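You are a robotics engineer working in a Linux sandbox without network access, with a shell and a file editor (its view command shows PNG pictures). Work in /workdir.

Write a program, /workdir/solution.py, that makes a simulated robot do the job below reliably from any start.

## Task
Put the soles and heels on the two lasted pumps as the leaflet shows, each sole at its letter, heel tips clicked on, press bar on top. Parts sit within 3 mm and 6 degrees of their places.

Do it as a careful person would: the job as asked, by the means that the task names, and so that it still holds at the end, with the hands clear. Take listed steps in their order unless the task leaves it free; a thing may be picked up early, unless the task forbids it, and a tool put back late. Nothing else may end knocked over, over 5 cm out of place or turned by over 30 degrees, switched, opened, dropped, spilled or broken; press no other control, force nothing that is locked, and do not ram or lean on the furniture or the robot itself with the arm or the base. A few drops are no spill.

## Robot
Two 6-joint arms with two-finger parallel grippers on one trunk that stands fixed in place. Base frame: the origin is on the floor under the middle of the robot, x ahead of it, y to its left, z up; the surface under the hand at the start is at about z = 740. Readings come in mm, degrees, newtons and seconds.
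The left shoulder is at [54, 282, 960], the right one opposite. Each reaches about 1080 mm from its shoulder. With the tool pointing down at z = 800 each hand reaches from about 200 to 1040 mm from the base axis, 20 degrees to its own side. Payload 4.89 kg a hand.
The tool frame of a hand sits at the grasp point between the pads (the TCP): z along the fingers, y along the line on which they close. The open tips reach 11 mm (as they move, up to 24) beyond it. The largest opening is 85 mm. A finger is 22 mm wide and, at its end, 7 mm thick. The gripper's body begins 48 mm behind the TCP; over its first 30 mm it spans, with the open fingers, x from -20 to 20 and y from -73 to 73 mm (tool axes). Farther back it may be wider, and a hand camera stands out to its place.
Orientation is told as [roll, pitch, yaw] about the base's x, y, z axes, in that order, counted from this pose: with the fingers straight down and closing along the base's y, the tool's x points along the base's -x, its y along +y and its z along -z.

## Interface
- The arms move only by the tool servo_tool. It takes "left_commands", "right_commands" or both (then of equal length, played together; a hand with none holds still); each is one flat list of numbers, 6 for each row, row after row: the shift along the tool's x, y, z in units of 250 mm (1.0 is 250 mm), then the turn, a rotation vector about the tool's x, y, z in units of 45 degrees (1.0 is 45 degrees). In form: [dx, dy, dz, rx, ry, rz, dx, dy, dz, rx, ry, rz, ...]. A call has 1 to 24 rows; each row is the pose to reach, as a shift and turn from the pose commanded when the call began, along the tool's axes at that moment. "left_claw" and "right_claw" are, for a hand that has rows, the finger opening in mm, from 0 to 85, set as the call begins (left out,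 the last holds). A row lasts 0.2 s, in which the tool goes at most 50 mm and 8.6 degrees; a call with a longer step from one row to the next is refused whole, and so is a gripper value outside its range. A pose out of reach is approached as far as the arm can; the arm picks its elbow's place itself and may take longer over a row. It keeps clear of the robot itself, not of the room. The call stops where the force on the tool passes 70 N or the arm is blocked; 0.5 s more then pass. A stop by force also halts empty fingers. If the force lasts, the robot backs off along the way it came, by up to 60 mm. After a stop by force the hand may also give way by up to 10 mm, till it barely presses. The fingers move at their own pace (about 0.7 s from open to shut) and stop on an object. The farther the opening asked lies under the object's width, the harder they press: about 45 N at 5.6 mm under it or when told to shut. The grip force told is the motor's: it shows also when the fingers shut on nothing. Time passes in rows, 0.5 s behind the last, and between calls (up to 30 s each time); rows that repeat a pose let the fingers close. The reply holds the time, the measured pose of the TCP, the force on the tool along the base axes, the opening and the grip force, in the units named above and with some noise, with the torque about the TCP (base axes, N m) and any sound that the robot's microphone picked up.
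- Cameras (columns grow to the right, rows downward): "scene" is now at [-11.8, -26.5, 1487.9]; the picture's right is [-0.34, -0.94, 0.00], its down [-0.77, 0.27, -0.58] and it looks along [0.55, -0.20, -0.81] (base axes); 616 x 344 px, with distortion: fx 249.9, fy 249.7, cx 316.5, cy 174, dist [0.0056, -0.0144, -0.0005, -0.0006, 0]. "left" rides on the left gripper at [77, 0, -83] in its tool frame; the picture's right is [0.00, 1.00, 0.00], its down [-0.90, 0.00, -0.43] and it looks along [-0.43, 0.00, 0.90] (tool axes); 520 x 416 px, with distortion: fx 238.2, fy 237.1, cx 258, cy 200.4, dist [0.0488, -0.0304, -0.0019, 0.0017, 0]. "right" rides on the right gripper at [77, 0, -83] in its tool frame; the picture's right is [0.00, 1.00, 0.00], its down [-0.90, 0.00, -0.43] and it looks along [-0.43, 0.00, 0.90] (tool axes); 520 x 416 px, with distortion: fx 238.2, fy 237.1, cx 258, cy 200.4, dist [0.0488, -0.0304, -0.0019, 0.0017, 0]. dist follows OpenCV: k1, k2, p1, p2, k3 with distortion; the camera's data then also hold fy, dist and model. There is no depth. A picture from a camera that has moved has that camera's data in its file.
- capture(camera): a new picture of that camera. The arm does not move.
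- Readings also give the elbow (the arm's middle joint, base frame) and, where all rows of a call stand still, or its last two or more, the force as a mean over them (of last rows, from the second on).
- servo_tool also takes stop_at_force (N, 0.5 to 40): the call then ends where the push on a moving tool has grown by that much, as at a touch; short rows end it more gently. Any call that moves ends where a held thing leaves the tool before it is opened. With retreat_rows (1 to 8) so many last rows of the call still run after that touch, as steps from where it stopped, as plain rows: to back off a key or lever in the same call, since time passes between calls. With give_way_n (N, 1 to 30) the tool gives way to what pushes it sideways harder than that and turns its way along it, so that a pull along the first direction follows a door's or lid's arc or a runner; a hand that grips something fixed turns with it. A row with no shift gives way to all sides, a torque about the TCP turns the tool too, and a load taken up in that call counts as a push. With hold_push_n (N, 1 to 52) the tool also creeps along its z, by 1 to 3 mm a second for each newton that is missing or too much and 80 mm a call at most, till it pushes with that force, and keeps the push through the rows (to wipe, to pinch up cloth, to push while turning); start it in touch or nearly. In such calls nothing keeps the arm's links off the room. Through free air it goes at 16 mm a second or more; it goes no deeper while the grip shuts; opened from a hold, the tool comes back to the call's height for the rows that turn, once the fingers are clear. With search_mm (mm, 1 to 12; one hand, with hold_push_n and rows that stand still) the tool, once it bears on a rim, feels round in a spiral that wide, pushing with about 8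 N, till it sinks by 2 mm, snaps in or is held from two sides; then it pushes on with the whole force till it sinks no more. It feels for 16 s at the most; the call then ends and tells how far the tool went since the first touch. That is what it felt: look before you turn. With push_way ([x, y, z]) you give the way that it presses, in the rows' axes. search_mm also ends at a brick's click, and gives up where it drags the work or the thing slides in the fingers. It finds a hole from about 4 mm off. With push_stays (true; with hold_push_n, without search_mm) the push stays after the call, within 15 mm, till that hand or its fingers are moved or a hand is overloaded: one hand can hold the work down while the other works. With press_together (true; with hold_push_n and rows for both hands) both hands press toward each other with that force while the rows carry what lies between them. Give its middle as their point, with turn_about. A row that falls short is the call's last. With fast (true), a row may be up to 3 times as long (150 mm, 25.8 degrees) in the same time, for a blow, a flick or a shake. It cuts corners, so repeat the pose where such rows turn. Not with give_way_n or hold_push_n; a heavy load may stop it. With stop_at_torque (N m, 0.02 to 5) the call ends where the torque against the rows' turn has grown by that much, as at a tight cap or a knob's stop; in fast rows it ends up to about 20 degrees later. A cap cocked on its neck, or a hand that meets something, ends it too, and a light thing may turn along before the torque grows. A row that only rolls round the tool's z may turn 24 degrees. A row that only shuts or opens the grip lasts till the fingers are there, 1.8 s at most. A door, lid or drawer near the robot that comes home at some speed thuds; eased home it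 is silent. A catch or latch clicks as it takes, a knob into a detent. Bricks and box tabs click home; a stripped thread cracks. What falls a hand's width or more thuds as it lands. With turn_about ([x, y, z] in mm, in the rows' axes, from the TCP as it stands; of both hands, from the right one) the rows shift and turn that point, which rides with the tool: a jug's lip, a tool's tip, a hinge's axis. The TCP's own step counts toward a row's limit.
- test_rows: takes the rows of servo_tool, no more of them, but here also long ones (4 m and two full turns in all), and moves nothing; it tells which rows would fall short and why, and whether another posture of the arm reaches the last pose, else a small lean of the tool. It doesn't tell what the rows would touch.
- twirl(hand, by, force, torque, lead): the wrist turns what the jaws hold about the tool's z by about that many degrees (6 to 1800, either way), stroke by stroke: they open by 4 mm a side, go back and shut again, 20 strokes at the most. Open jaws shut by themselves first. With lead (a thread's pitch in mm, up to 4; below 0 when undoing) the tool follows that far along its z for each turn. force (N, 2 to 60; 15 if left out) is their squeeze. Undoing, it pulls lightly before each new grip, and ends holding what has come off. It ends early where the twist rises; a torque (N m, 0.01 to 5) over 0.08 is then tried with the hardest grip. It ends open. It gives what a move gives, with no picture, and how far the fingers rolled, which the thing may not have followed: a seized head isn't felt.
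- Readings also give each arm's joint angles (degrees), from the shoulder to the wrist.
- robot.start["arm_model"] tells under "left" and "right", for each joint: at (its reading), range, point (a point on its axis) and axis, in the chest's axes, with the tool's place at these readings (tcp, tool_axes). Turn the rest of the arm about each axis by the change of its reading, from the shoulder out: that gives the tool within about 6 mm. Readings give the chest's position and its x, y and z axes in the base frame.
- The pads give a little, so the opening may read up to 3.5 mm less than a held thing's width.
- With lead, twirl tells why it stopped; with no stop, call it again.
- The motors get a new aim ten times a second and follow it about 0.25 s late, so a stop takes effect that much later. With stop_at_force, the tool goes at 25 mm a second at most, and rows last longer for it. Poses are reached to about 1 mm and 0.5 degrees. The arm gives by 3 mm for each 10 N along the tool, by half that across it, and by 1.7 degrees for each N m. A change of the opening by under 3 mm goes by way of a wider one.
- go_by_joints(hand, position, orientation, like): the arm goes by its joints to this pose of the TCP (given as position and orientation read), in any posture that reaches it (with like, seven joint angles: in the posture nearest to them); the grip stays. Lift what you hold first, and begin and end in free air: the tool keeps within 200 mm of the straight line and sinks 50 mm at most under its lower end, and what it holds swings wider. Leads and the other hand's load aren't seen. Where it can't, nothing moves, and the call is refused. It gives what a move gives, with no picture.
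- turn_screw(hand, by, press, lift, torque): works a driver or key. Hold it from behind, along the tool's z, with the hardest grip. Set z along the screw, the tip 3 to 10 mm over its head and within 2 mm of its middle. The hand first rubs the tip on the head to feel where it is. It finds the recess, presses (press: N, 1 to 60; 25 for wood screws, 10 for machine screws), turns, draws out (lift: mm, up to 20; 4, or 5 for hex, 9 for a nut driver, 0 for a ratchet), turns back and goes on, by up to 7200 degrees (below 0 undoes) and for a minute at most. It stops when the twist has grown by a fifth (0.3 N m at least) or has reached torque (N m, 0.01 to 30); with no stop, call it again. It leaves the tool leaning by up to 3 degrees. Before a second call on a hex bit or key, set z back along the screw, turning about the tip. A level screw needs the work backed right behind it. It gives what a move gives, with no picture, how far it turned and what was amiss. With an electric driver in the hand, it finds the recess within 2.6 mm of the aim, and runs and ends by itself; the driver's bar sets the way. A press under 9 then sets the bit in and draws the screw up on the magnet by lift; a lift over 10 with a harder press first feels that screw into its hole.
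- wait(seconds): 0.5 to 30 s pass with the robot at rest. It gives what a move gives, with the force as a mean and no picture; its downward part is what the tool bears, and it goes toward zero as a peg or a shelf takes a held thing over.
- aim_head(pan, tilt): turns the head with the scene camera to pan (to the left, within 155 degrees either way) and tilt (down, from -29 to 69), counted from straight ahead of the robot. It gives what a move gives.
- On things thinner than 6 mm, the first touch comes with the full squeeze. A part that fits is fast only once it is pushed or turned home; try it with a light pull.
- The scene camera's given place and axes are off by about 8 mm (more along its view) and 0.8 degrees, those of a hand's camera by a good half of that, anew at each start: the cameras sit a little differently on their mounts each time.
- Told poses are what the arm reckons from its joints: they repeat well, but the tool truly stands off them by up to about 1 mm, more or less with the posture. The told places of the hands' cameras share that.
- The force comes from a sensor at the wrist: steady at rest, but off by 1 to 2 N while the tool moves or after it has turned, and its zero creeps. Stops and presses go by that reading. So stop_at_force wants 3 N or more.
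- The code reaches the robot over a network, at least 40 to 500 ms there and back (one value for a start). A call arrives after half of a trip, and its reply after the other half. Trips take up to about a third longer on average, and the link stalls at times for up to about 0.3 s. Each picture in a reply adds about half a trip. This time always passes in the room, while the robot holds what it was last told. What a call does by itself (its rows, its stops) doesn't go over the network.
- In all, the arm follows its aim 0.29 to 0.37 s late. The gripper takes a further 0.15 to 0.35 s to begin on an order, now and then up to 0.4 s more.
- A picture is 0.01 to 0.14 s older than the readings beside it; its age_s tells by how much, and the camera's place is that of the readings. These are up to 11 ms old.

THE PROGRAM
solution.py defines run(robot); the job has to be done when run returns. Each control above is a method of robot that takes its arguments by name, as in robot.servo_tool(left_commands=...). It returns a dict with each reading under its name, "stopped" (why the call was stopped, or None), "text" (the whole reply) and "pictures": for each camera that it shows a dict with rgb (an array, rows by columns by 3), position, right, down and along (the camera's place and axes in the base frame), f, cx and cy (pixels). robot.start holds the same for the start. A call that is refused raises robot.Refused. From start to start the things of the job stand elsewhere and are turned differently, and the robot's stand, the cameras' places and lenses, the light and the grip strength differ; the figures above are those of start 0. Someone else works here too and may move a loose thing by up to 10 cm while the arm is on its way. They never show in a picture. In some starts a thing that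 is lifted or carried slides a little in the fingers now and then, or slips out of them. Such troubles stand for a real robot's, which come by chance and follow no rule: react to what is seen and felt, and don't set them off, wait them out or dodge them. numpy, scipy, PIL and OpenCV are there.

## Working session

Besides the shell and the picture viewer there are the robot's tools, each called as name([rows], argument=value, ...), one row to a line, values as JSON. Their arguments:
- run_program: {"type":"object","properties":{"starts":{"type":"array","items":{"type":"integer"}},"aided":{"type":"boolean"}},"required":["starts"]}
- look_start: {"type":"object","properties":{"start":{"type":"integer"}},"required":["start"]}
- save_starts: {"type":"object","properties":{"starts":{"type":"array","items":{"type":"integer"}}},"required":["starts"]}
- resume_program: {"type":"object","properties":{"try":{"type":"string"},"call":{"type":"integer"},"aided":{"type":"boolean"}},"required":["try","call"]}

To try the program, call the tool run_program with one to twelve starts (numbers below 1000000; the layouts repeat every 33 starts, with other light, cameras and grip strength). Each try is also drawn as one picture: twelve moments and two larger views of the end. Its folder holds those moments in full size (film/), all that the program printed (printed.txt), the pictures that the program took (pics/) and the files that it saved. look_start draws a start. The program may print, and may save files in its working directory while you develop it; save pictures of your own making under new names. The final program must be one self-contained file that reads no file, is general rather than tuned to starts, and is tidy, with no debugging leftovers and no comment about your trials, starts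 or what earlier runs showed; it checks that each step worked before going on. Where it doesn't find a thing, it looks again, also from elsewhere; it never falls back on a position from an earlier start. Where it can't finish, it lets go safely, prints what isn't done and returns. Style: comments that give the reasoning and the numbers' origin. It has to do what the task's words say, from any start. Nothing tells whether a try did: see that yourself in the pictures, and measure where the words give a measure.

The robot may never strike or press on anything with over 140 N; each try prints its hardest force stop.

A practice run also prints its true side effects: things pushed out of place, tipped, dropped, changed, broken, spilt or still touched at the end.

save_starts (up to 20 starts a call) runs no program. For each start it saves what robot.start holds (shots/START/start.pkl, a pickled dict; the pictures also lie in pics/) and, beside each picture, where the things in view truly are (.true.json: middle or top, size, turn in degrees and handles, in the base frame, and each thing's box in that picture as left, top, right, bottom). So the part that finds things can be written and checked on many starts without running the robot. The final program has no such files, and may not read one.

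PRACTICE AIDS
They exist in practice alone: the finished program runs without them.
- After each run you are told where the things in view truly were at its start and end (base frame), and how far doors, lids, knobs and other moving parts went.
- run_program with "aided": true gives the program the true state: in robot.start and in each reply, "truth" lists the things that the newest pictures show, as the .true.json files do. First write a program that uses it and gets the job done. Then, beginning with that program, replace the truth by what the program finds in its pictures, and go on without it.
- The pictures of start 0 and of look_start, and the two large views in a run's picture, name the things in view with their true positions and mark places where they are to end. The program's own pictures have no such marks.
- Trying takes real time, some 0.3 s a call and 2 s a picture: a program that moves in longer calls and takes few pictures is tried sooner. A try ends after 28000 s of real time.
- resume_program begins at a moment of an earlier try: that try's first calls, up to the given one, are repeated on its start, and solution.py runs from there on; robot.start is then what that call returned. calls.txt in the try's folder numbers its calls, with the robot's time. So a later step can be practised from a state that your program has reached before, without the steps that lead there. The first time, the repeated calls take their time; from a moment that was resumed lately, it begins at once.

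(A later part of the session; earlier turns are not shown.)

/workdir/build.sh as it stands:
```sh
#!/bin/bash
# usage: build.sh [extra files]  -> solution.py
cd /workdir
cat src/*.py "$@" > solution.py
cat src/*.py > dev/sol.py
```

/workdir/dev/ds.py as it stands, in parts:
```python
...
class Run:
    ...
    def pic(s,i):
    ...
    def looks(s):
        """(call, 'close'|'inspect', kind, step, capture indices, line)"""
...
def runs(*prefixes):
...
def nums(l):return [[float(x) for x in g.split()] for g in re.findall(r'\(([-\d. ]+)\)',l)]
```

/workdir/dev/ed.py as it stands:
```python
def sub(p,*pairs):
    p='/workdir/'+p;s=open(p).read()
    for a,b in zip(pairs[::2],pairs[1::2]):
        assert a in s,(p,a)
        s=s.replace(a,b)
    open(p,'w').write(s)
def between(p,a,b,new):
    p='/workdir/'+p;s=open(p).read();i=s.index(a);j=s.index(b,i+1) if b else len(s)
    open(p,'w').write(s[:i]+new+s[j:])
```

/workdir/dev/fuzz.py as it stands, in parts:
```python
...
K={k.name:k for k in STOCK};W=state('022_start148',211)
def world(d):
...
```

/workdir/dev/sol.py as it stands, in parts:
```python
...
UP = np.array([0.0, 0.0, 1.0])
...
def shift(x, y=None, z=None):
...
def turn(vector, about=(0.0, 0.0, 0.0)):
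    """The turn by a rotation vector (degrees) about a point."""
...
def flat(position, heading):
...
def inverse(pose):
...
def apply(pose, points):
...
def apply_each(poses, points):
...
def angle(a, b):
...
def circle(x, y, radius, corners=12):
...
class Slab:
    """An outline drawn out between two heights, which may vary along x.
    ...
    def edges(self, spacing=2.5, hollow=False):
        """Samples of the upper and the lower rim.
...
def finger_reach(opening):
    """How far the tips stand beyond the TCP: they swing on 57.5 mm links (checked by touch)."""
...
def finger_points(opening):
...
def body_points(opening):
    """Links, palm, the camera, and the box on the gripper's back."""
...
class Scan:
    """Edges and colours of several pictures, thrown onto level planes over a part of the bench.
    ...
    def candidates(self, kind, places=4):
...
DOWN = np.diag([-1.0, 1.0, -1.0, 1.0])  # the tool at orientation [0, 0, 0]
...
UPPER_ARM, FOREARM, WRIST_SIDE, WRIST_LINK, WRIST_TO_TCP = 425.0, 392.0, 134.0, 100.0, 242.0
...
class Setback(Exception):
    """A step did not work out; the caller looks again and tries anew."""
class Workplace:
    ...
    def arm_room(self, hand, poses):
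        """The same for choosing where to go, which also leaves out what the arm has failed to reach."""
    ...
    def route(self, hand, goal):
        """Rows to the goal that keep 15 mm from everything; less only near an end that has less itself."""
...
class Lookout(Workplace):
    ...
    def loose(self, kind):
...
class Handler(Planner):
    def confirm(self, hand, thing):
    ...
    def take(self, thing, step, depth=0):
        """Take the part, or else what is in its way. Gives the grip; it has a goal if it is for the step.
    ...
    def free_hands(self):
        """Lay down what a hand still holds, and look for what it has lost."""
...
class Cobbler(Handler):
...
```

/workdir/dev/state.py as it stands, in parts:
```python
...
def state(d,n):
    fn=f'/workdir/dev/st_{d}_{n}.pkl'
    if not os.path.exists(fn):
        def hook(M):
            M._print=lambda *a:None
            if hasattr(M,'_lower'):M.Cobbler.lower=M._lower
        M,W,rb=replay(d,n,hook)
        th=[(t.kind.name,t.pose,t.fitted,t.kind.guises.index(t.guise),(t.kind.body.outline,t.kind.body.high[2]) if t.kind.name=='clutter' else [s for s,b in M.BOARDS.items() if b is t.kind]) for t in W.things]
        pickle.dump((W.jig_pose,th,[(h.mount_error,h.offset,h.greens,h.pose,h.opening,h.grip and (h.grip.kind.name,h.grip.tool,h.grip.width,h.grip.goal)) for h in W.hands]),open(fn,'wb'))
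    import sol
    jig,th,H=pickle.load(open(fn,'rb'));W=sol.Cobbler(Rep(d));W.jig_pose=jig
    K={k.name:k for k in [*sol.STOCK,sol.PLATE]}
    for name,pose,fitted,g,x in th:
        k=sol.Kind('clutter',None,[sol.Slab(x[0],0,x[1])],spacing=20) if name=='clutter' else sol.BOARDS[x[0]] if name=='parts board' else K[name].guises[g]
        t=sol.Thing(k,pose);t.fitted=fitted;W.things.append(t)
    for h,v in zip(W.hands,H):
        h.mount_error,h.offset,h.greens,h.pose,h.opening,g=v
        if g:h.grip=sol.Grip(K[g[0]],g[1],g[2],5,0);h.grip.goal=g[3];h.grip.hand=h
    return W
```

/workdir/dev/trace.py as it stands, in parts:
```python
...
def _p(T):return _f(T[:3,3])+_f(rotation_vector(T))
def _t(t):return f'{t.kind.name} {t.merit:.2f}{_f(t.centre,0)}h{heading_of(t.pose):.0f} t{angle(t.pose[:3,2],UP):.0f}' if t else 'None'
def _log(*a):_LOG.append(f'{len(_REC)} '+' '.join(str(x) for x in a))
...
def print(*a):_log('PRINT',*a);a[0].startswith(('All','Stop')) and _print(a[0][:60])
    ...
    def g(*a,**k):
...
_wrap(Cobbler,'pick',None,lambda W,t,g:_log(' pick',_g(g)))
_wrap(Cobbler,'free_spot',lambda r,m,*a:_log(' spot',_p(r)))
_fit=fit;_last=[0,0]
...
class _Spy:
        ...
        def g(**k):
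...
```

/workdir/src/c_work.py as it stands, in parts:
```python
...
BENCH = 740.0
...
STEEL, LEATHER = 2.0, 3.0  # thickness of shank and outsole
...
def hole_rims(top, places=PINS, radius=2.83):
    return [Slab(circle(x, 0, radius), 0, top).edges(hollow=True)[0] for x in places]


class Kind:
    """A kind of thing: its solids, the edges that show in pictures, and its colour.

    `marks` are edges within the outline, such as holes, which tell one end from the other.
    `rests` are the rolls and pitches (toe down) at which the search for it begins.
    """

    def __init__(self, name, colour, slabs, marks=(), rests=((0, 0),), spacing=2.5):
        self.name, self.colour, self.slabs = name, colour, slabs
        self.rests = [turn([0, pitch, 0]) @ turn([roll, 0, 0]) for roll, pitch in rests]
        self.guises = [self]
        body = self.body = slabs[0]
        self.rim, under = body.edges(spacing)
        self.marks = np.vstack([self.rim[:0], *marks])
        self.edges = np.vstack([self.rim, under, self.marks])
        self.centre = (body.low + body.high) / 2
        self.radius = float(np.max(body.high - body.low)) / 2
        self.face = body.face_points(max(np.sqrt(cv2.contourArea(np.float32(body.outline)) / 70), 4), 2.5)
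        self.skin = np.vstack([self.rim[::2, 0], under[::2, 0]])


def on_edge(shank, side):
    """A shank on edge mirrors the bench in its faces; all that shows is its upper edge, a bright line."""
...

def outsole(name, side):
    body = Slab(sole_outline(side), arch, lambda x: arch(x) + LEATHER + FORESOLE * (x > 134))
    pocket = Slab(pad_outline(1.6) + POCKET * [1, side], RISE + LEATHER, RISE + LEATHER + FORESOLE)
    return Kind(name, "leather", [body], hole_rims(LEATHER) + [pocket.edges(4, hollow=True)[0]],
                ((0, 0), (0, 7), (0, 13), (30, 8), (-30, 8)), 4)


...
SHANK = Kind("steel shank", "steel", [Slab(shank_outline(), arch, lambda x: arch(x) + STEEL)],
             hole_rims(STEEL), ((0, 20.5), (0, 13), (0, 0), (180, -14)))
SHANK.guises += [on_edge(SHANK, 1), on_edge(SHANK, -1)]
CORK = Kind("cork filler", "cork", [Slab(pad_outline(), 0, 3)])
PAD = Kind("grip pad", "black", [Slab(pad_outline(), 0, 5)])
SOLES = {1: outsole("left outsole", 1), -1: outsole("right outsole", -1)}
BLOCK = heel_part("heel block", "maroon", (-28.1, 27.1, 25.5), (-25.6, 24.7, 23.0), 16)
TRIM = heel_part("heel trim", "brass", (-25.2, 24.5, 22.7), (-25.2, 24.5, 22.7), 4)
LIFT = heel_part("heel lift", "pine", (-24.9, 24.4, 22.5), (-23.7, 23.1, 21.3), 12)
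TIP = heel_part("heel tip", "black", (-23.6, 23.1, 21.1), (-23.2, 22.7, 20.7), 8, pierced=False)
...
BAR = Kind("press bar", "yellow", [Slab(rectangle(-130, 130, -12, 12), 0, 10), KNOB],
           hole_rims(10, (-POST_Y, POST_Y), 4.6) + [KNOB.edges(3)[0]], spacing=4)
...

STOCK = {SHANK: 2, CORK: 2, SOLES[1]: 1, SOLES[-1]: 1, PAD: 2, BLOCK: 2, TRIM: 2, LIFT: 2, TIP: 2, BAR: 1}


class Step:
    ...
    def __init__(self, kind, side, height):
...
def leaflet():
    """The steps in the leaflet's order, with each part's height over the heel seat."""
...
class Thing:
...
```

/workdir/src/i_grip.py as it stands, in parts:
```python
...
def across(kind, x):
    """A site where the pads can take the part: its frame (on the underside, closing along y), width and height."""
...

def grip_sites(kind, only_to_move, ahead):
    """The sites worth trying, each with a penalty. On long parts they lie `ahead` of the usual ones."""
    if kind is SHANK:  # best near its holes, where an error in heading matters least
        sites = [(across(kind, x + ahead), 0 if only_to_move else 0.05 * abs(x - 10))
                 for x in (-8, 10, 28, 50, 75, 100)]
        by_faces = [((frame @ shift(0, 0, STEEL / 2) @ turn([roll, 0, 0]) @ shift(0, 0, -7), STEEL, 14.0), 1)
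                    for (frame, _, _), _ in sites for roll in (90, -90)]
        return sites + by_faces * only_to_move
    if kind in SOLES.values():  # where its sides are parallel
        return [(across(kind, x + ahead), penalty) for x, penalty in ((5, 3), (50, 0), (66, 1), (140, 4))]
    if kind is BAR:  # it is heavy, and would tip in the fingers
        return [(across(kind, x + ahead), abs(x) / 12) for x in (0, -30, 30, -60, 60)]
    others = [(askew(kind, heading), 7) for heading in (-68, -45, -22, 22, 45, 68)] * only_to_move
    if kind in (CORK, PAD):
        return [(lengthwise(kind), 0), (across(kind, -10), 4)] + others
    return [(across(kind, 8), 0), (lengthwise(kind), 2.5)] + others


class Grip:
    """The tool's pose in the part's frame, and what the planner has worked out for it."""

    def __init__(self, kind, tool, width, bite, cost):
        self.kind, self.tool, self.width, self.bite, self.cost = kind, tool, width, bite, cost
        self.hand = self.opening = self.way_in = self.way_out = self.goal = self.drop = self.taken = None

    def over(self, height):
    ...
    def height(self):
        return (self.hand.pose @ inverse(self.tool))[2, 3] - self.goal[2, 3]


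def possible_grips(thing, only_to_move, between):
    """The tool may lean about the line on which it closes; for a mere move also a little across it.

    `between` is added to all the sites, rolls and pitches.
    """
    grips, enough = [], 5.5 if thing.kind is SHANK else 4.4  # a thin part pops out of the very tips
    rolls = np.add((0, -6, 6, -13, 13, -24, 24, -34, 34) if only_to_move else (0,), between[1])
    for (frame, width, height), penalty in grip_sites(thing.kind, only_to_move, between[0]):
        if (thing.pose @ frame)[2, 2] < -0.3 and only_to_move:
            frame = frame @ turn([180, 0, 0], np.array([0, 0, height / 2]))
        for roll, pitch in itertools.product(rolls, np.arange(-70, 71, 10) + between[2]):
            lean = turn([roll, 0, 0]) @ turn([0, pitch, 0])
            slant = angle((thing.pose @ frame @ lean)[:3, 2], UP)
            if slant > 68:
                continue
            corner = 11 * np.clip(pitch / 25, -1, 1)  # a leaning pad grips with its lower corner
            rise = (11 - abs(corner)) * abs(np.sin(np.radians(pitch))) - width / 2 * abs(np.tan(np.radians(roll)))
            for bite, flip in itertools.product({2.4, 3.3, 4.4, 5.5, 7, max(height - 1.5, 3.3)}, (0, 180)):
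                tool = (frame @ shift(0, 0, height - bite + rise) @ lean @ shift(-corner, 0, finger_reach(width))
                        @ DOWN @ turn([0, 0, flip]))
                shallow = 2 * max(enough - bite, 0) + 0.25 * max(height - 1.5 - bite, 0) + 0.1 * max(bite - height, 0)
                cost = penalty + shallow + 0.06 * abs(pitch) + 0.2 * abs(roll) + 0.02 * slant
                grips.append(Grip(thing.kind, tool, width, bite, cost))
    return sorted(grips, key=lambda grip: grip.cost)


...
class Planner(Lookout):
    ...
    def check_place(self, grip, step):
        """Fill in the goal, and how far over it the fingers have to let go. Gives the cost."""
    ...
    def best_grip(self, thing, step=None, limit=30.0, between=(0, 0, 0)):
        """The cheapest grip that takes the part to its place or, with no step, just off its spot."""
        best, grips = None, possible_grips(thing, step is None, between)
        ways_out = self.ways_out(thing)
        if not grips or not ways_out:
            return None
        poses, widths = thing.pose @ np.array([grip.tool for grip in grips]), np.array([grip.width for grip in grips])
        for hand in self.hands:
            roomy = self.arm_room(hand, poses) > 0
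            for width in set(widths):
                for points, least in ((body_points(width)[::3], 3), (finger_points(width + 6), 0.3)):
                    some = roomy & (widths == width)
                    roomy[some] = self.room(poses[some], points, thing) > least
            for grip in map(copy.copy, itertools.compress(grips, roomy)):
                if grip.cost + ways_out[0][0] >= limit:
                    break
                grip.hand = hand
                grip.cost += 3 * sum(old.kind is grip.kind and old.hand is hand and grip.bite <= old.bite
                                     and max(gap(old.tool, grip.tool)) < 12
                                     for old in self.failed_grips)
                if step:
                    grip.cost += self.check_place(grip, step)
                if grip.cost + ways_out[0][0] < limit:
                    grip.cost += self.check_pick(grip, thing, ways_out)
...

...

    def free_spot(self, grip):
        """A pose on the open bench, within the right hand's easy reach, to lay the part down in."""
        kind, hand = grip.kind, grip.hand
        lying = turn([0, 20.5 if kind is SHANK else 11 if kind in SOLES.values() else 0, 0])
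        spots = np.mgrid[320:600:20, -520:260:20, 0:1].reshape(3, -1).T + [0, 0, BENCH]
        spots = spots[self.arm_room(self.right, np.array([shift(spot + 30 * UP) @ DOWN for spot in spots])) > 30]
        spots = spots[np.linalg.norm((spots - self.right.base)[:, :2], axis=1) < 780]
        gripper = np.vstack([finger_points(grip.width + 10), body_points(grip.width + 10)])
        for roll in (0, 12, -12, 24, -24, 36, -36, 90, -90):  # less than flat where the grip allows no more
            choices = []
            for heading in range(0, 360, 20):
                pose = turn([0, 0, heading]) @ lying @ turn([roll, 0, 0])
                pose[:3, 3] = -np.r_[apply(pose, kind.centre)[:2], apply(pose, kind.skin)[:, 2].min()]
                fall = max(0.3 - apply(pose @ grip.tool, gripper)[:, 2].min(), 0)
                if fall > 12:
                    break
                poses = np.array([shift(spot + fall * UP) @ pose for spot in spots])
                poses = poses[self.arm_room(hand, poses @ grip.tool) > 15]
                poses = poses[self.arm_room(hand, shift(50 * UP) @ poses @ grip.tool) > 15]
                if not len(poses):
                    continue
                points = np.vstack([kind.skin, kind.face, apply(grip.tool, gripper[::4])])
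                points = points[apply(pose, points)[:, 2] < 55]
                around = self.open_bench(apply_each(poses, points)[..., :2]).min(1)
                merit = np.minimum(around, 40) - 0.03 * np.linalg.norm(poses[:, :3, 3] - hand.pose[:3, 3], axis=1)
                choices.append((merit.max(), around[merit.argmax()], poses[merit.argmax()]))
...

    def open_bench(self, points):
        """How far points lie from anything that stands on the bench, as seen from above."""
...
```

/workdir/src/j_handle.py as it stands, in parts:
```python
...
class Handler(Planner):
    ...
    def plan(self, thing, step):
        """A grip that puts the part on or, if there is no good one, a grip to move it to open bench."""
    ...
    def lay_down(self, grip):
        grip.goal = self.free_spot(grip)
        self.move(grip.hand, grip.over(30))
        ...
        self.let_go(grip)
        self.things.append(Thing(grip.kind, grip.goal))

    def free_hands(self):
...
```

View /workdir/runs/023_start173/film.png

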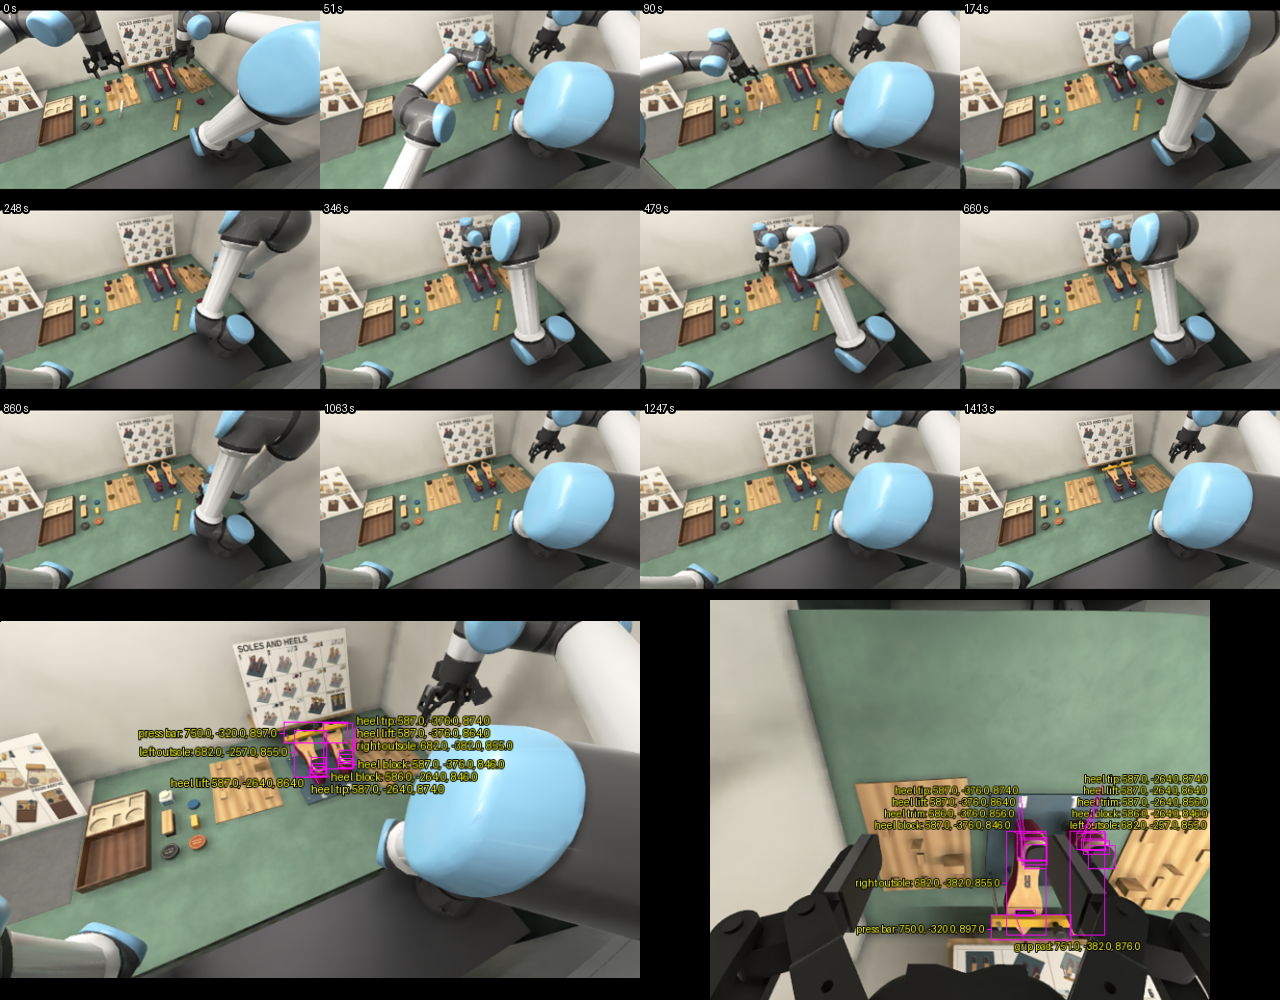

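```bash
cd /workdir && cat > /tmp/e.py <<'E'
import sys;sys.path.insert(0,'dev')
from ed import *
sub('src/c_work.py',
'''    `rests` are the rolls and pitches (toe down) at which the search for it begins.
''','''    `rests` are the rolls and pitches (toe down) at which the search for it begins; the first is
    how it lies on the bare bench. Where it looks different once it has fallen over, it has further `guises`.
''',
'''def outsole(name, side):''','''def rolled(kind, roll):
    """The guise of a part that has fallen on its side or on its back."""
    guise = copy.copy(kind)
    guise.rests = [turn([roll, 0, 0]) @ rest for rest in kind.rests[:3]]
    if roll == 180:
        count = len(kind.rim)
        guise.rim, guise.marks = kind.edges[count:2 * count], np.vstack(hole_rims(0.1)) * [1, -1, -1]
        guise.edges = np.vstack([kind.edges[:2 * count], guise.marks])
        guise.face = np.c_[kind.face[:, :2], kind.body.bottom(kind.face[:, 0])]
    return guise


def outsole(name, side):''',
'((0, 0), (0, 7), (0, 13), (30, 8), (-30, 8)), 4)','((0, 12.5), (0, 7), (0, 0), (30, 8), (-30, 8)), 4)',
'((0, 20.5), (0, 13), (0, 0), (180, -14)))\nSHANK.guises += [on_edge(SHANK, 1), on_edge(SHANK, -1)]\n','((0, 20.5), (0, 13), (0, 0)))\n',
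'''
STOCK = {''','''
SHANK.guises += [on_edge(SHANK, 1), on_edge(SHANK, -1)]
BAR.guises += [rolled(BAR, 90)]
for two_sided in (SHANK, *SOLES.values(), BLOCK, LIFT, TIP):  # cork, pad and trim are the same either way up
    two_sided.guises.append(rolled(two_sided, 180))

STOCK = {''')
sub('src/c_work.py','np.vstack(hole_rims(0.1)) * [1, -1, -1]','np.vstack(hole_rims(0)) * [1, -1, -1]',
'Slab(circle(x, 0, radius), 0, top)','Slab(circle(x, 0, radius), 0 if top else -4, top)')
sub('src/i_grip.py',
'''        self.hand = self.opening = self.way_in = self.way_out = self.goal = self.drop = self.taken = None
''','''        self.hand = self.opening = self.way_in = self.way_out = self.goal = self.drop = self.taken = None
''',
'''    def __init__(self, kind, tool, width, bite, cost):
        self.kind, self.tool, self.width, self.bite, self.cost = kind, tool, width, bite, cost
''','''    def __init__(self, thing, tool, width, bite, cost):
        self.kind, self.guise = thing.kind, thing.guise
        self.tool, self.width, self.bite, self.cost = tool, width, bite, cost
''',
'''        return (self.hand.pose @ inverse(self.tool))[2, 3] - self.goal[2, 3]
''','''        return (self.hand.pose @ inverse(self.tool))[2, 3] - self.goal[2, 3]

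    def releases(self):
        """Ways to let go of the part over the bench, the best first: cost, pose, and the guise it ends in.

        A part that has fallen over is stood on an edge, leaning so that it tips right side up. The
        block would balance at 74 degrees, the bar at 58. Failing that, it is laid down as it was.
        """
        kind = self.kind
        gripper = apply(self.tool, np.vstack([finger_points(self.width + 10), body_points(self.width + 10) + 4 * UP]))
        ways = [(tilt / 12, kind.rests[0] @ turn(sign * tilt * axis), kind) for tilt in (12, 24, 36, 48, 58, 66)
                for axis in np.eye(3)[:2] for sign in (1, -1) if tilt < 40 or axis[1] or kind.radius < 40]
        if self.tool[2, 2] > 0.3 and apply(inverse(self.tool), kind.skin)[:, 2].min() < -20:
            ways = []  # it would tip onto the palm
        for cost, pose, guise in [(0, kind.rests[0], kind), *ways, (15, self.guise.rests[0], self.guise)]:
            pose = standing(kind, pose)
            fall = max(0.3 - apply(pose, gripper)[:, 2].min(), 0)
            if fall < 12 and (pose @ self.tool)[2, 2] < 0:
                yield cost, shift(fall * UP) @ pose, guise


def standing(kind, pose):
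    """The pose, shifted so that the part stands on the origin."""
    return shift(-np.r_[apply(pose, kind.centre)[:2], apply(pose, kind.skin)[:, 2].min()]) @ pose
''',
'Grip(thing.kind, tool, width, bite, cost)','Grip(thing, tool, width, bite, cost)',
'''                if step:
                    grip.cost += self.check_place(grip, step)
''','''                grip.cost += self.check_place(grip, step) if step else next(grip.releases(), [np.inf])[0]
''',
'''        by_faces = [((frame @ shift(0, 0, STEEL / 2) @ turn([roll, 0, 0]) @ shift(0, 0, -7), STEEL, 14.0), 1)
                    for (frame, _, _), _ in sites for roll in (90, -90)]
        return sites + by_faces * only_to_move
''','''        return sites + by_faces(sites) * only_to_move
''',
'''        return [(across(kind, x + ahead), abs(x) / 12) for x in (0, -30, 30, -60, 60)]
''','''        sites = [(across(kind, x + ahead), abs(x) / 12) for x in (0, -34, 34, -60, 60)]
        return sites + by_faces(sites[1:]) * only_to_move
''',
'''def grip_sites(''','''def by_faces(sites):
    """The same sites for a part that lies on its side."""
    return [((frame @ shift(0, 0, height / 2) @ turn([roll, 0, 0]) @ shift(0, 0, -width / 2), height, width),
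             penalty + 1) for (frame, width, height), penalty in sites for roll in (90, -90)]


def grip_sites(''')
between('src/i_grip.py','    def free_spot(','    def open_bench(','''    def free_spot(self, grip):
        """Where to let go of the part on open bench, in the right hand's easy reach, and how it will lie."""
        kind, hand = grip.kind, grip.hand
        spots = np.array([shift(x, y, BENCH) for x in range(320, 600, 20) for y in range(-520, 260, 20)])
        spots = spots[self.arm_room(self.right, spots @ shift(30 * UP) @ DOWN) > 30]
        spots = spots[np.linalg.norm(spots[:, :2, 3] - self.right.base[:2], axis=1) < 780]
        gripper = np.vstack([finger_points(grip.width + 10), body_points(grip.width + 10)])[::4]
        for _, pose, guise in grip.releases():
            points = apply(pose @ grip.tool, gripper)
            points = np.vstack([points[points[:, 2] < 55], apply(pose, kind.skin), apply(pose, kind.face)])
            choices = []
            for heading in range(0, 360, 20):
                places = spots @ turn([0, 0, heading])
                for height in (0, 50):
                    places = places[self.arm_room(hand, places @ shift(height * UP) @ pose @ grip.tool) > 15]
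                if len(places):
                    around = self.open_bench(apply_each(places, points)[..., :2]).min(1)
                    merit = np.minimum(around, 40) - 0.03 * np.linalg.norm((places - hand.pose)[:, :3, 3], axis=1)
                    choices.append((merit.max(), around[merit.argmax()], places[merit.argmax()]))
            _, around, place = max(choices, key=lambda choice: choice[0], default=(0, 0, None))
            if around > 6:
                return place @ pose, Thing(guise, place @ standing(kind, guise.rests[0]))
        raise Setback("no free spot for the " + kind.name)

''')
sub('src/j_handle.py','grip.goal = self.free_spot(grip)','grip.goal, thing = self.free_spot(grip)',
'''        self.things.append(Thing(grip.kind, grip.goal))
''','''        self.things.append(thing)
''')
sub('dev/trace.py',"_log(' spot',_p(r))","_log(' spot',_p(r[0]),'tilt %.0f'%angle(r[0][:3,2],UP))")
sub('dev/state.py','sol.Grip(K[g[0]],','sol.Grip(sol.Thing(K[g[0]],jig),')
E
python3 /tmp/e.py && ./build.sh dev/trace.py; sed -n '/def free_spot/,/def open_bench/p' src/i_grip.py | tail -4; cat > dev/z4.py <<'E'
import sys;sys.path.insert(0,'dev')
from fuzz import *
world('runs/023_start168')
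for k in (TIP,LIFT,BLOCK,SOLES[1],SHANK,BAR):
  for gu in k.guises[1:]:
    for xy,h in(((480,60),30),((400,-450),-100)):
        world('runs/023_start168');W.things=[t for t in W.things if t.kind not in STOCK]
        t=Thing(gu,flat([*xy,740],h)@standing(k,gu.rests[0]));W.things.append(t)
        s=next(s for s in leaflet() if s.kind is k);t0=time.time();g=W.plan(t,s)
        if not g:print(k.name,'NONE');continue
        T=t.pose@g.tool;print(k.name,'%.1fs'%(time.time()-t0),g.hand.name,'c%.1f'%g.cost,'slant %.0f'%angle(T[:3,2],-UP),'w%.0f'%g.width,'tip',apply(g.tool,UP*finger_reach(g.width)),end=' ')
        W.things.remove(t);g.hand.grip=g;g.hand.opening=g.width;g.hand.pose=shift(g.way_out[-1])@T
        try:
            P,th=W.free_spot(g);print('-> tilt %.0f'%angle(P[:3,2],UP),'slant %.0f'%angle((P@g.tool)[:3,2],-UP),'fall %.1f'%(apply(P,k.skin)[:,2].min()-740),'guise',k.guises.index(th.guise),th.centre,len(W.route(g.hand,shift(0,0,30)@P@g.tool)))
        except Setback as e:print(e)
E
OMP_NUM_THREADS=1 timeout 570 python3 dev/z4.py
```

```text
                return place @ pose, Thing(guise, place @ standing(kind, guise.rests[0]))
        raise Setback("no free spot for the " + kind.name)

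    def open_bench(self, points):
heel tip 3.7s left c21.2 slant 40 w42 tip [-0.4 -0.  -4.7] -> tilt 180 slant 40 fall 0.0 guise 1 [420.  40. 744.] 15
heel tip 1.6s right c8.7 slant 40 w42 tip [-0.4 -0.  -0.6] -> tilt 180 slant 40 fall 0.0 guise 1 [ 400. -440.  744.] 27
heel lift 3.8s left c15.2 slant 40 w45 tip [-0.4 -0.  -1.6] -> tilt 180 slant 40 fall 0.0 guise 1 [400.  60. 746.] 10
heel lift 1.4s right c8.7 slant 40 w45 tip [-0.4 -0.   3.4] -> tilt 180 slant 40 fall 0.0 guise 1 [ 400. -440.  746.] 27
heel block 4.9s left c16.6 slant 40 w51 tip [-0.4 -0.  -0.1] -> tilt 180 slant 40 fall 0.0 guise 1 [400.  60. 748.] 13
heel block 2.0s right c8.7 slant 40 w51 tip [-0.4 -0.   7.4] -> tilt 180 slant 40 fall 0.0 guise 1 [ 400. -440.  748.] 27
left outsole 2.9s right c8.1 slant 34 w45 tip [58.8  0.1  4.5] -> tilt 70 slant 88 fall 0.0 guise 0 [400.   40.  751.4] 29
left outsole 1.8s right c8.1 slant 34 w45 tip [58.8  0.1  4.5] -> tilt 70 slant 88 fall 0.0 guise 0 [ 400.  -400.   751.4] 25
steel shank 7.4s right c3.0 slant 0 w2 tip [-8.  -5.5  1. ] -> tilt 31 slant 68 fall 8.6 guise 0 [360.   40.  752.9] 14
steel shank 2.7s right c3.0 slant 0 w2 tip [-8.  -5.5  1. ] -> tilt 31 slant 68 fall 8.6 guise 0 [ 400.  -320.   752.9] 18
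steel shank 6.3s right c3.0 slant 0 w2 tip [-8.   5.5  1. ] -> tilt 31 slant 68 fall 8.6 guise 0 [360.   20.  752.9] 10
steel shank 2.4s right c3.6 slant 20 w2 tip [0.3 1.7 1. ] -> tilt 32 slant 79 fall 8.9 guise 0 [ 380.  -300.   752.9] 37
steel shank 6.2s right c7.0 slant 28 w14 tip [32.2  0.   3.8] -> tilt 86 slant 86 fall 0.0 guise 0 [420.   40.  752.9] 25
steel shank 3.4s right c7.0 slant 28 w14 tip [32.2  0.   3.8] -> tilt 86 slant 86 fall 0.0 guise 0 [ 400.  -420.   752.9] 26
press bar 5.9s right c5.8 slant 0 w10 tip [-34.  -10.5   5. ] -> tilt 36 slant 54 fall 10.2 guise 0 [400.  40. 745.] 12
press bar 1.7s right c5.8 slant 0 w10 tip [-34.  -10.5   5. ] -> tilt 36 slant 54 fall 10.2 guise 0 [ 380. -220.  745.] 10
```

```bash
cd /workdir && cat > /tmp/e.py <<'E'
import sys;sys.path.insert(0,'dev')
from ed import *
between('src/i_grip.py','        kind = self.kind\n        gripper = apply(self.tool','def standing(','''        kind, fingers, body = self.kind, finger_points(self.width + 10), body_points(self.width + 10)
        ways = [(tilt / 12, kind.rests[0] @ turn(sign * tilt * axis), kind) for tilt in (12, 24, 36, 48, 58, 66)
                for axis in np.eye(3)[:2] for sign in (1, -1) if tilt < 40 or axis[1] or kind.radius < 40]
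        for cost, pose, guise in [(0, kind.rests[0], kind), *ways, (15, self.guise.rests[0], self.guise)]:
            pose = standing(kind, pose)
            tool, skin = pose @ self.tool, apply(pose, kind.skin)
            fall = max(0, 0.3 - apply(tool, fingers)[:, 2].min(), 3 - apply(tool, body)[:, 2].min())
            length, to_palm = (np.linalg.norm(points - skin[skin[:, 2].argmin()], axis=1)
                               for points in (skin, apply(tool, body[np.abs(body[:, 1]) < 22])))
            caught = guise is kind and self.tool[2, 2] > 0.3 and length.max() + 5 > to_palm.min()
            if fall < 12 and not caught and tool[2, 2] < 0 and apply(tool, -WRIST_TO_TCP * UP)[2] > 110:
                yield cost, shift(fall * UP) @ pose, guise


''')
E
python3 /tmp/e.py && ./build.sh dev/trace.py; OMP_NUM_THREADS=1 timeout 570 python3 dev/z4.py
```

```text
heel tip 4.1s right c27.5 slant 0 w42 tip [ 8.  -0.   2.4] -> tilt 180 slant 0 fall 0.0 guise 1 [420.  40. 744.] 16
heel tip 3.1s right c12.9 slant 60 w47 tip [-0.2  5.5 -3. ] -> tilt 66 slant 54 fall 10.1 guise 0 [ 400. -400.  744.] 19
heel lift 6.0s right c17.2 slant 50 w45 tip [15.1 -0.  -2.9] -> tilt 66 slant 64 fall 2.1 guise 0 [400.  20. 746.] 22
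heel lift 3.0s right c12.0 slant 50 w45 tip [15.1 -0.  -1.4] -> tilt 66 slant 64 fall 1.5 guise 0 [ 400. -420.  746.] 24
heel block 7.4s right c18.0 slant 50 w51 tip [15.1 -0.  -1.4] -> tilt 66 slant 64 fall 0.0 guise 0 [400.  20. 748.] 22
heel block 2.4s right c10.3 slant 60 w51 tip [13.5 -0.   5. ] -> tilt 66 slant 54 fall 9.1 guise 0 [ 400. -440.  748.] 21
left outsole 4.7s right c10.4 slant 62 w43 tip [61.1  0.6  4.2] -> tilt 36 slant 70 fall 7.8 guise 0 [400.   40.  751.4] 27
left outsole 3.0s right c10.6 slant 52 w54 tip [13.4  0.1 -2.7] -> tilt 60 slant 80 fall 0.0 guise 0 [ 400.  -360.   751.4] 23
steel shank 5.4s right c3.0 slant 0 w2 tip [-8.  -5.5  1. ] -> tilt 31 slant 68 fall 9.8 guise 0 [360.   40.  752.9] 14
steel shank 2.6s right c3.0 slant 0 w2 tip [-8.  -5.5  1. ] -> tilt 31 slant 68 fall 9.8 guise 0 [ 400.  -320.   752.9] 18
steel shank 5.4s right c3.0 slant 0 w2 tip [-8.   5.5  1. ] -> tilt 31 slant 68 fall 9.8 guise 0 [360.   20.  752.9] 10
steel shank 1.8s right c4.0 slant 0 w2 tip [74.6  5.5 16. ] -> tilt 41 slant 57 fall 10.5 guise 0 [ 400.  -340.   752.9] 40
steel shank 7.4s left c7.0 slant 60 w14 tip [ 0.4 -0.  -1.6] -> tilt 56 slant 84 fall 10.2 guise 0 [380.   80.  752.9] 26
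steel shank 3.4s right c7.0 slant 60 w14 tip [ 0.4 -0.  -1.6] -> tilt 56 slant 84 fall 10.2 guise 0 [ 420.  -340.   752.9] 23
press bar 3.9s right c6.8 slant 0 w10 tip [-34.  -10.5   5. ] -> tilt 36 slant 54 fall 10.2 guise 0 [400.  40. 745.] 12
press bar 1.4s right c6.8 slant 0 w10 tip [-34.  -10.5   5. ] -> tilt 36 slant 54 fall 10.2 guise 0 [ 380. -220.  745.] 10
```

```bash
cd /workdir && cat > /tmp/e.py <<'E'
import sys;sys.path.insert(0,'dev')
from ed import *
sub('src/i_grip.py','''        ways = [(tilt / 12, kind.rests[0] @ turn(sign * tilt * axis), kind) for tilt in (12, 24, 36, 48, 58, 66)
                for axis in np.eye(3)[:2] for sign in (1, -1) if tilt < 40 or axis[1] or kind.radius < 40]
        for cost, pose, guise in [(0, kind.rests[0], kind),''','''        lying, tilts = kind.rests[0], (12, 24, 36, 48, 58, 66) + (72,) * (kind is TIP)
        ways = [(tilt / 12, lying @ turn(sign * tilt * axis), kind) for tilt in tilts for axis in np.eye(3)[:2]
                for sign in (1, -1) if tilt < 40 or axis[1] or kind.radius < 40]
        for cost, pose, guise in [(0, lying, kind),''',
'guise is kind and self.tool[2, 2] > 0.3','guise is kind and (lying @ self.tool)[2, 2] > 0.3',
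'''The
        block would balance at 74 degrees, the bar at 58. Failing that, it is laid down as it was.''','''The
        tip would balance at 80 degrees, the block at 74, the bar, sideways, at 58. Failing that, the
        part is laid down as it was.''')
E
python3 /tmp/e.py; cat > dev/flip.py <<'E'

# ---- dev experiment: turn parts over first, then do the job ----
_FORCE=[0];_rel=Grip.releases
def _releases(g):
    if not _FORCE[0]:return _rel(g)
    k=g.kind;old=k.rests;k.rests=k.guises[-1].rests
    try:return iter([(c,p,k.guises[-1]) for c,p,_ in _rel(g) if c<15])
    finally:k.rests=old
Grip.releases=_releases
_survey=Cobbler.survey;_DONE=[]
def _sv(W):
    _survey(W)
    if _DONE:return
    _DONE.append(1)
    for k in (SOLES[1],SHANK,TIP,LIFT,BLOCK,BAR):
        try:
            _log('PRINT flip',k.name);_FORCE[0]=1
            W.take(max(W.loose(k),key=lambda t:t.centre[1]),None);W.free_hands();_FORCE[0]=0
            t=W.things[-1];_log('PRINT flipped',_t(t))
            for _ in range(3):
                t=W.confirm(W.right,t)
                if t.guise is k:break
                W.take(t,None);W.free_hands();t=W.things[-1]
            _log('PRINT righted',_t(t))
        except Setback as e:
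            _log('PRINT',e);_FORCE[0]=0
            with contextlib.suppress(Setback):W.free_hands()
    raise Setback('experiment over')
Cobbler.survey=_sv
E
./build.sh dev/trace.py dev/flip.py; OMP_NUM_THREADS=1 timeout 570 python3 dev/z4.py | head -3; cat > dev/z5.py <<'E'
"""merits of the upright and the upside-down guise on logged close looks"""
import sys;sys.path.insert(0,'dev')
from ds import *
import time
for R in runs(*sys.argv[1:]):
    W=R.W;out=[]
    for n,what,k,st,caps,l in R.looks():
        if what!='close' or len(k.guises)<2:continue
        c=np.array(nums(l)[0]);scan=Scan(W,[R.pic(i) for i in caps[-2:]],c-k.radius-40,c+k.radius+40,[k])
        f=scan.candidates(k,2);m=[max([t.merit for t in f if t.guise is g],default=0) for g in (k,k.guises[-1])]
        out.append('%s %.2f/%.2f'%(k.name.split()[1][-5:],*m))
    print(R.d[-3:],' '.join(out),flush=True)
E
(OMP_NUM_THREADS=1 timeout 500 python3 dev/z5.py 023_start16 023_start170 & OMP_NUM_THREADS=1 timeout 500 python3 dev/z5.py 023_start18; wait)
```

```text
heel tip 3.2s left c21.7 slant 40 w42 tip [-0.4 -0.  -4.7] -> tilt 72 slant 68 fall 0.0 guise 0 [420.  60. 744.] 19
heel tip 1.7s right c9.2 slant 40 w42 tip [-0.4 -0.  -0.6] -> tilt 72 slant 68 fall 0.0 guise 0 [ 400. -380.  744.] 19
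heel lift 4.2s right c17.2 slant 50 w45 tip [15.1 -0.  -2.9] -> tilt 66 slant 64 fall 2.1 guise 0 [400.  20. 746.] 22
167 shank 0.95/0.51 shank 0.97/0.44 tsole 0.90/0.34 tsole 0.90/0.34 block 0.86/0.45 block 0.84/0.31 lift 0.98/0.58 lift 0.97/0.49 tip 0.94/0.44 tip 0.94/0.43 bar 0.95/0.36
181 shank 0.97/0.45 shank 0.99/0.49 tsole 0.83/0.26 tsole 0.90/0.35 tsole 0.87/0.29 block 0.93/0.44 block 0.86/0.29 lift 0.96/0.49 lift 0.97/0.51 tip 0.89/0.41 tip 0.93/0.50 tip 0.89/0.39 bar 0.92/0.25
168 shank 0.90/0.48 shank 0.94/0.41 tsole 0.83/0.33 tsole 0.87/0.28 block 0.85/0.33 block 0.84/0.37 lift 0.92/0.66 lift 0.93/0.58 tip 0.93/0.50 tip 0.86/0.43 bar 0.89/0.28
182 shank 0.90/0.45 shank 0.89/0.54 tsole 0.86/0.35 tsole 0.82/0.28 block 0.88/0.29 block 0.85/0.44 lift 0.97/0.54 lift 0.93/0.70 tip 0.86/0.43 tip 0.68/0.35 bar 0.87/0.25
170 shank 0.89/0.40 shank 0.94/0.36 tsole 0.87/0.33 tsole 0.91/0.30 block 0.92/0.39 block 0.88/0.47 lift 0.94/0.62 lift 0.97/0.51 tip 0.77/0.44 tip 0.92/0.44 bar 0.95/0.29
185 shank 0.98/0.44 shank 0.97/0.57 tsole 0.79/0.25 tsole 0.90/0.32 tsole 0.79/0.31 tsole 0.91/0.30 block 0.84/0.33 block 0.82/0.32 lift 0.94/0.48 lift 0.96/0.62 lift 0.96/0.61 tip 0.93/0.44 tip 0.86/0.43 bar 0.94/0.24
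186 shank 0.92/0.45 shank 0.95/0.42 shank 0.16/0.21 shank 0.16/0.22 shank 0.95/0.58 tsole 0.89/0.32 tsole 0.89/0.29 block 0.93/0.36 block 0.90/0.29 lift 0.97/0.54 lift 0.97/0.61 tip 0.94/0.47 tip 0.88/0.41 bar 0.93/0.33
```

run_program(starts=[159,168,133], aided=true)

```text
start 159: the program ran to its end; ended at 441 s after 159 calls; force stops 0; side effects: none; picture: runs/024_start159/film.png
truly, at the start (base frame, mm): steel shank middle [587.0, 94.0, 758.0], turned -83.0 degrees; cork filler middle [698.0, 56.0, 755.0], turned -90.0 degrees; left outsole middle [648.0, -21.0, 774.0], turned -90.0 degrees; grip pad middle [776.0, 56.0, 756.0], turned -90.0 degrees; heel block middle [323.0, 20.0, 748.0], turned 29.0 degrees; heel trim middle [605.0, 133.0, 756.0], turned -90.0 degrees; heel lift middle [609.0, 242.0, 746.0], turned 27.0 degrees; steel shank middle [464.0, -424.0, 752.0], turned -13.0 degrees; cork filler middle [693.0, -509.0, 755.0], turned -90.0 degrees; right outsole middle [642.0, -432.0, 774.0], turned -90.0 degrees; grip pad middle [771.0, -509.0, 756.0], turned -90.0 degrees; heel block middle [751.0, -666.0, 748.0], turned -177.0 degrees; heel trim middle [601.0, -587.0, 756.0], turned -90.0 degrees; heel lift middle [578.0, -506.0, 752.0], turned -86.0 degrees; press bar middle [383.0, -228.0, 758.0], turned -129.0 degrees; heel tip middle [774.0, 134.0, 758.0], turned -90.0 degrees
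truly, at the end (base frame, mm): steel shank middle [441.0, -306.0, 752.0], turned -30.0 degrees; cork filler middle [698.0, 56.0, 755.0], turned -90.0 degrees; left outsole middle [380.0, 110.0, 748.0], turned 57.0 degrees; grip pad middle [776.0, 56.0, 756.0], turned -90.0 degrees; heel block middle [323.0, 20.0, 748.0], turned 29.0 degrees; heel trim middle [605.0, 133.0, 756.0], turned -90.0 degrees; heel lift middle [609.0, 242.0, 746.0], turned 27.0 degrees; steel shank middle [464.0, -424.0, 752.0], turned -13.0 degrees; cork filler middle [693.0, -509.0, 755.0], turned -90.0 degrees; right outsole middle [642.0, -432.0, 774.0], turned -90.0 degrees; grip pad middle [771.0, -509.0, 756.0], turned -90.0 degrees; heel block middle [751.0, -666.0, 748.0], turned -177.0 degrees; heel trim middle [601.0, -587.0, 756.0], turned -90.0 degrees; heel lift middle [578.0, -506.0, 752.0], turned -86.0 degrees; press bar middle [383.0, -228.0, 758.0], turned -129.0 degrees; heel tip middle [774.0, 134.0, 758.0], turned -90.0 degrees
Stopped: experiment over. Not done: steel shank on pump L, s

start 168: the program ran to its end; ended at 698 s after 264 calls; force stops 0; side effects: none; picture: runs/024_start168/film.png
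truly, at the start (base frame, mm): steel shank middle [434.0, -73.0, 752.0], turned 80.0 degrees; cork filler middle [697.0, 59.0, 755.0], turned -88.0 degrees; left outsole middle [648.0, -19.0, 774.0], turned -88.0 degrees; grip pad middle [775.0, 61.0, 756.0], turned -88.0 degrees; heel block middle [353.0, 154.0, 748.0], turned -148.0 degrees; heel trim middle [602.0, 135.0, 756.0], turned -88.0 degrees; heel lift middle [766.0, 227.0, 746.0], turned -134.0 degrees; steel shank middle [670.0, -556.0, 761.0], turned 92.0 degrees; cork filler middle [702.0, -498.0, 755.0], turned -89.0 degrees; right outsole middle [650.0, -422.0, 774.0], turned -89.0 degrees; grip pad middle [780.0, -497.0, 756.0], turned -89.0 degrees; heel block middle [481.0, -587.0, 752.0], turned -15.0 degrees; heel trim middle [611.0, -577.0, 756.0], turned -89.0 degrees; heel lift middle [692.0, -662.0, 746.0], turned -22.0 degrees; press bar middle [403.0, -326.0, 758.0], turned -75.0 degrees; heel tip middle [770.0, 139.0, 758.0], turned -88.0 degrees
truly, at the end (base frame, mm): steel shank middle [434.0, -73.0, 752.0], turned 80.0 degrees; cork filler middle [697.0, 59.0, 755.0], turned -88.0 degrees; left outsole middle [414.0, 154.0, 748.0], turned -167.0 degrees; grip pad middle [775.0, 61.0, 756.0], turned -88.0 degrees; heel block middle [482.0, -180.0, 748.0], turned 170.0 degrees; heel trim middle [602.0, 135.0, 756.0], turned -88.0 degrees; heel lift middle [336.0, -2.0, 746.0], turned -77.0 degrees; steel shank middle [670.0, -556.0, 761.0], turned 92.0 degrees; cork filler middle [702.0, -498.0, 755.0], turned -89.0 degrees; right outsole middle [650.0, -422.0, 774.0], turned -89.0 degrees; grip pad middle [780.0, -497.0, 756.0], turned -89.0 degrees; heel block middle [481.0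, -587.0, 752.0], turned -15.0 degrees; heel trim middle [611.0, -577.0, 756.0], turned -89.0 degrees; heel lift middle [692.0, -662.0, 746.0], turned -22.0 degrees; press bar middle [355.0, -257.0, 758.0], turned -119.0 degrees; heel tip middle [324.0, -137.0, 744.0], turned -10.0 degrees
Stopped: experiment over. Not done: steel shank on pump L, s

start 133: the program ran to its end; ended at 722 s after 229 calls; force stops 0; side effects: none; picture: runs/024_start133/film.png
truly, at the start (base frame, mm): steel shank middle [511.0, 149.0, 758.0], turned 178.0 degrees; cork filler middle [688.0, 64.0, 755.0], turned -90.0 degrees; left outsole middle [638.0, -13.0, 774.0], turned -90.0 degrees; grip pad middle [766.0, 65.0, 756.0], turned -90.0 degrees; heel block middle [337.0, 21.0, 748.0], turned -96.0 degrees; heel trim middle [595.0, 142.0, 756.0], turned -90.0 degrees; heel lift middle [560.0, 227.0, 746.0], turned -180.0 degrees; steel shank middle [462.0, -511.0, 752.0], turned 169.0 degrees; cork filler middle [694.0, -545.0, 755.0], turned -92.0 degrees; right outsole middle [661.0, -405.0, 752.0], turned -83.0 degrees; grip pad middle [772.0, -548.0, 756.0], turned -92.0 degrees; heel block middle [525.0, -645.0, 754.0], turned 74.0 degrees; heel trim middle [599.0, -620.0, 756.0], turned -92.0 degrees; heel lift middle [875.0, -593.0, 746.0], turned 164.0 degrees; press bar middle [404.0, -104.0, 758.0], turned 90.0 degrees; heel tip middle [763.0, 143.0, 758.0], turned -90.0 degrees
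truly, at the end (base frame, mm): steel shank middle [511.0, 149.0, 758.0], turned 178.0 degrees; cork filler middle [688.0, 64.0, 755.0], turned -90.0 degrees; left outsole middle [357.0, 125.0, 751.0], turned 130.0 degrees; grip pad middle [766.0, 65.0, 756.0], turned -90.0 degrees; heel block middle [323.0, -54.0, 748.0], turned -169.0 degrees; heel trim middle [595.0, 142.0, 756.0], turned -90.0 degrees; heel lift middle [607.0, 222.0, 746.0], turned 177.0 degrees; steel shank middle [462.0, -511.0, 752.0], turned 169.0 degrees; cork filler middle [694.0, -545.0, 755.0], turned -92.0 degrees; right outsole middle [661.0, -405.0, 752.0], turned -83.0 degrees; grip pad middle [772.0, -548.0, 756.0], turned -92.0 degrees; heel block middle [525.0, -645.0, 754.0], turned 74.0 degrees; heel trim middle [599.0, -620.0, 756.0], turned -92.0 degrees; heel lift middle [875.0, -593.0, 746.0], turned 164.0 degrees; press bar middle [421.0, -119.0, 758.0], turned 100.0 degrees; heel tip middle [376.0, -320.0, 744.0], turned 169.0 degrees
Stopped: experiment over. Not done: steel shank on pump L, s
```

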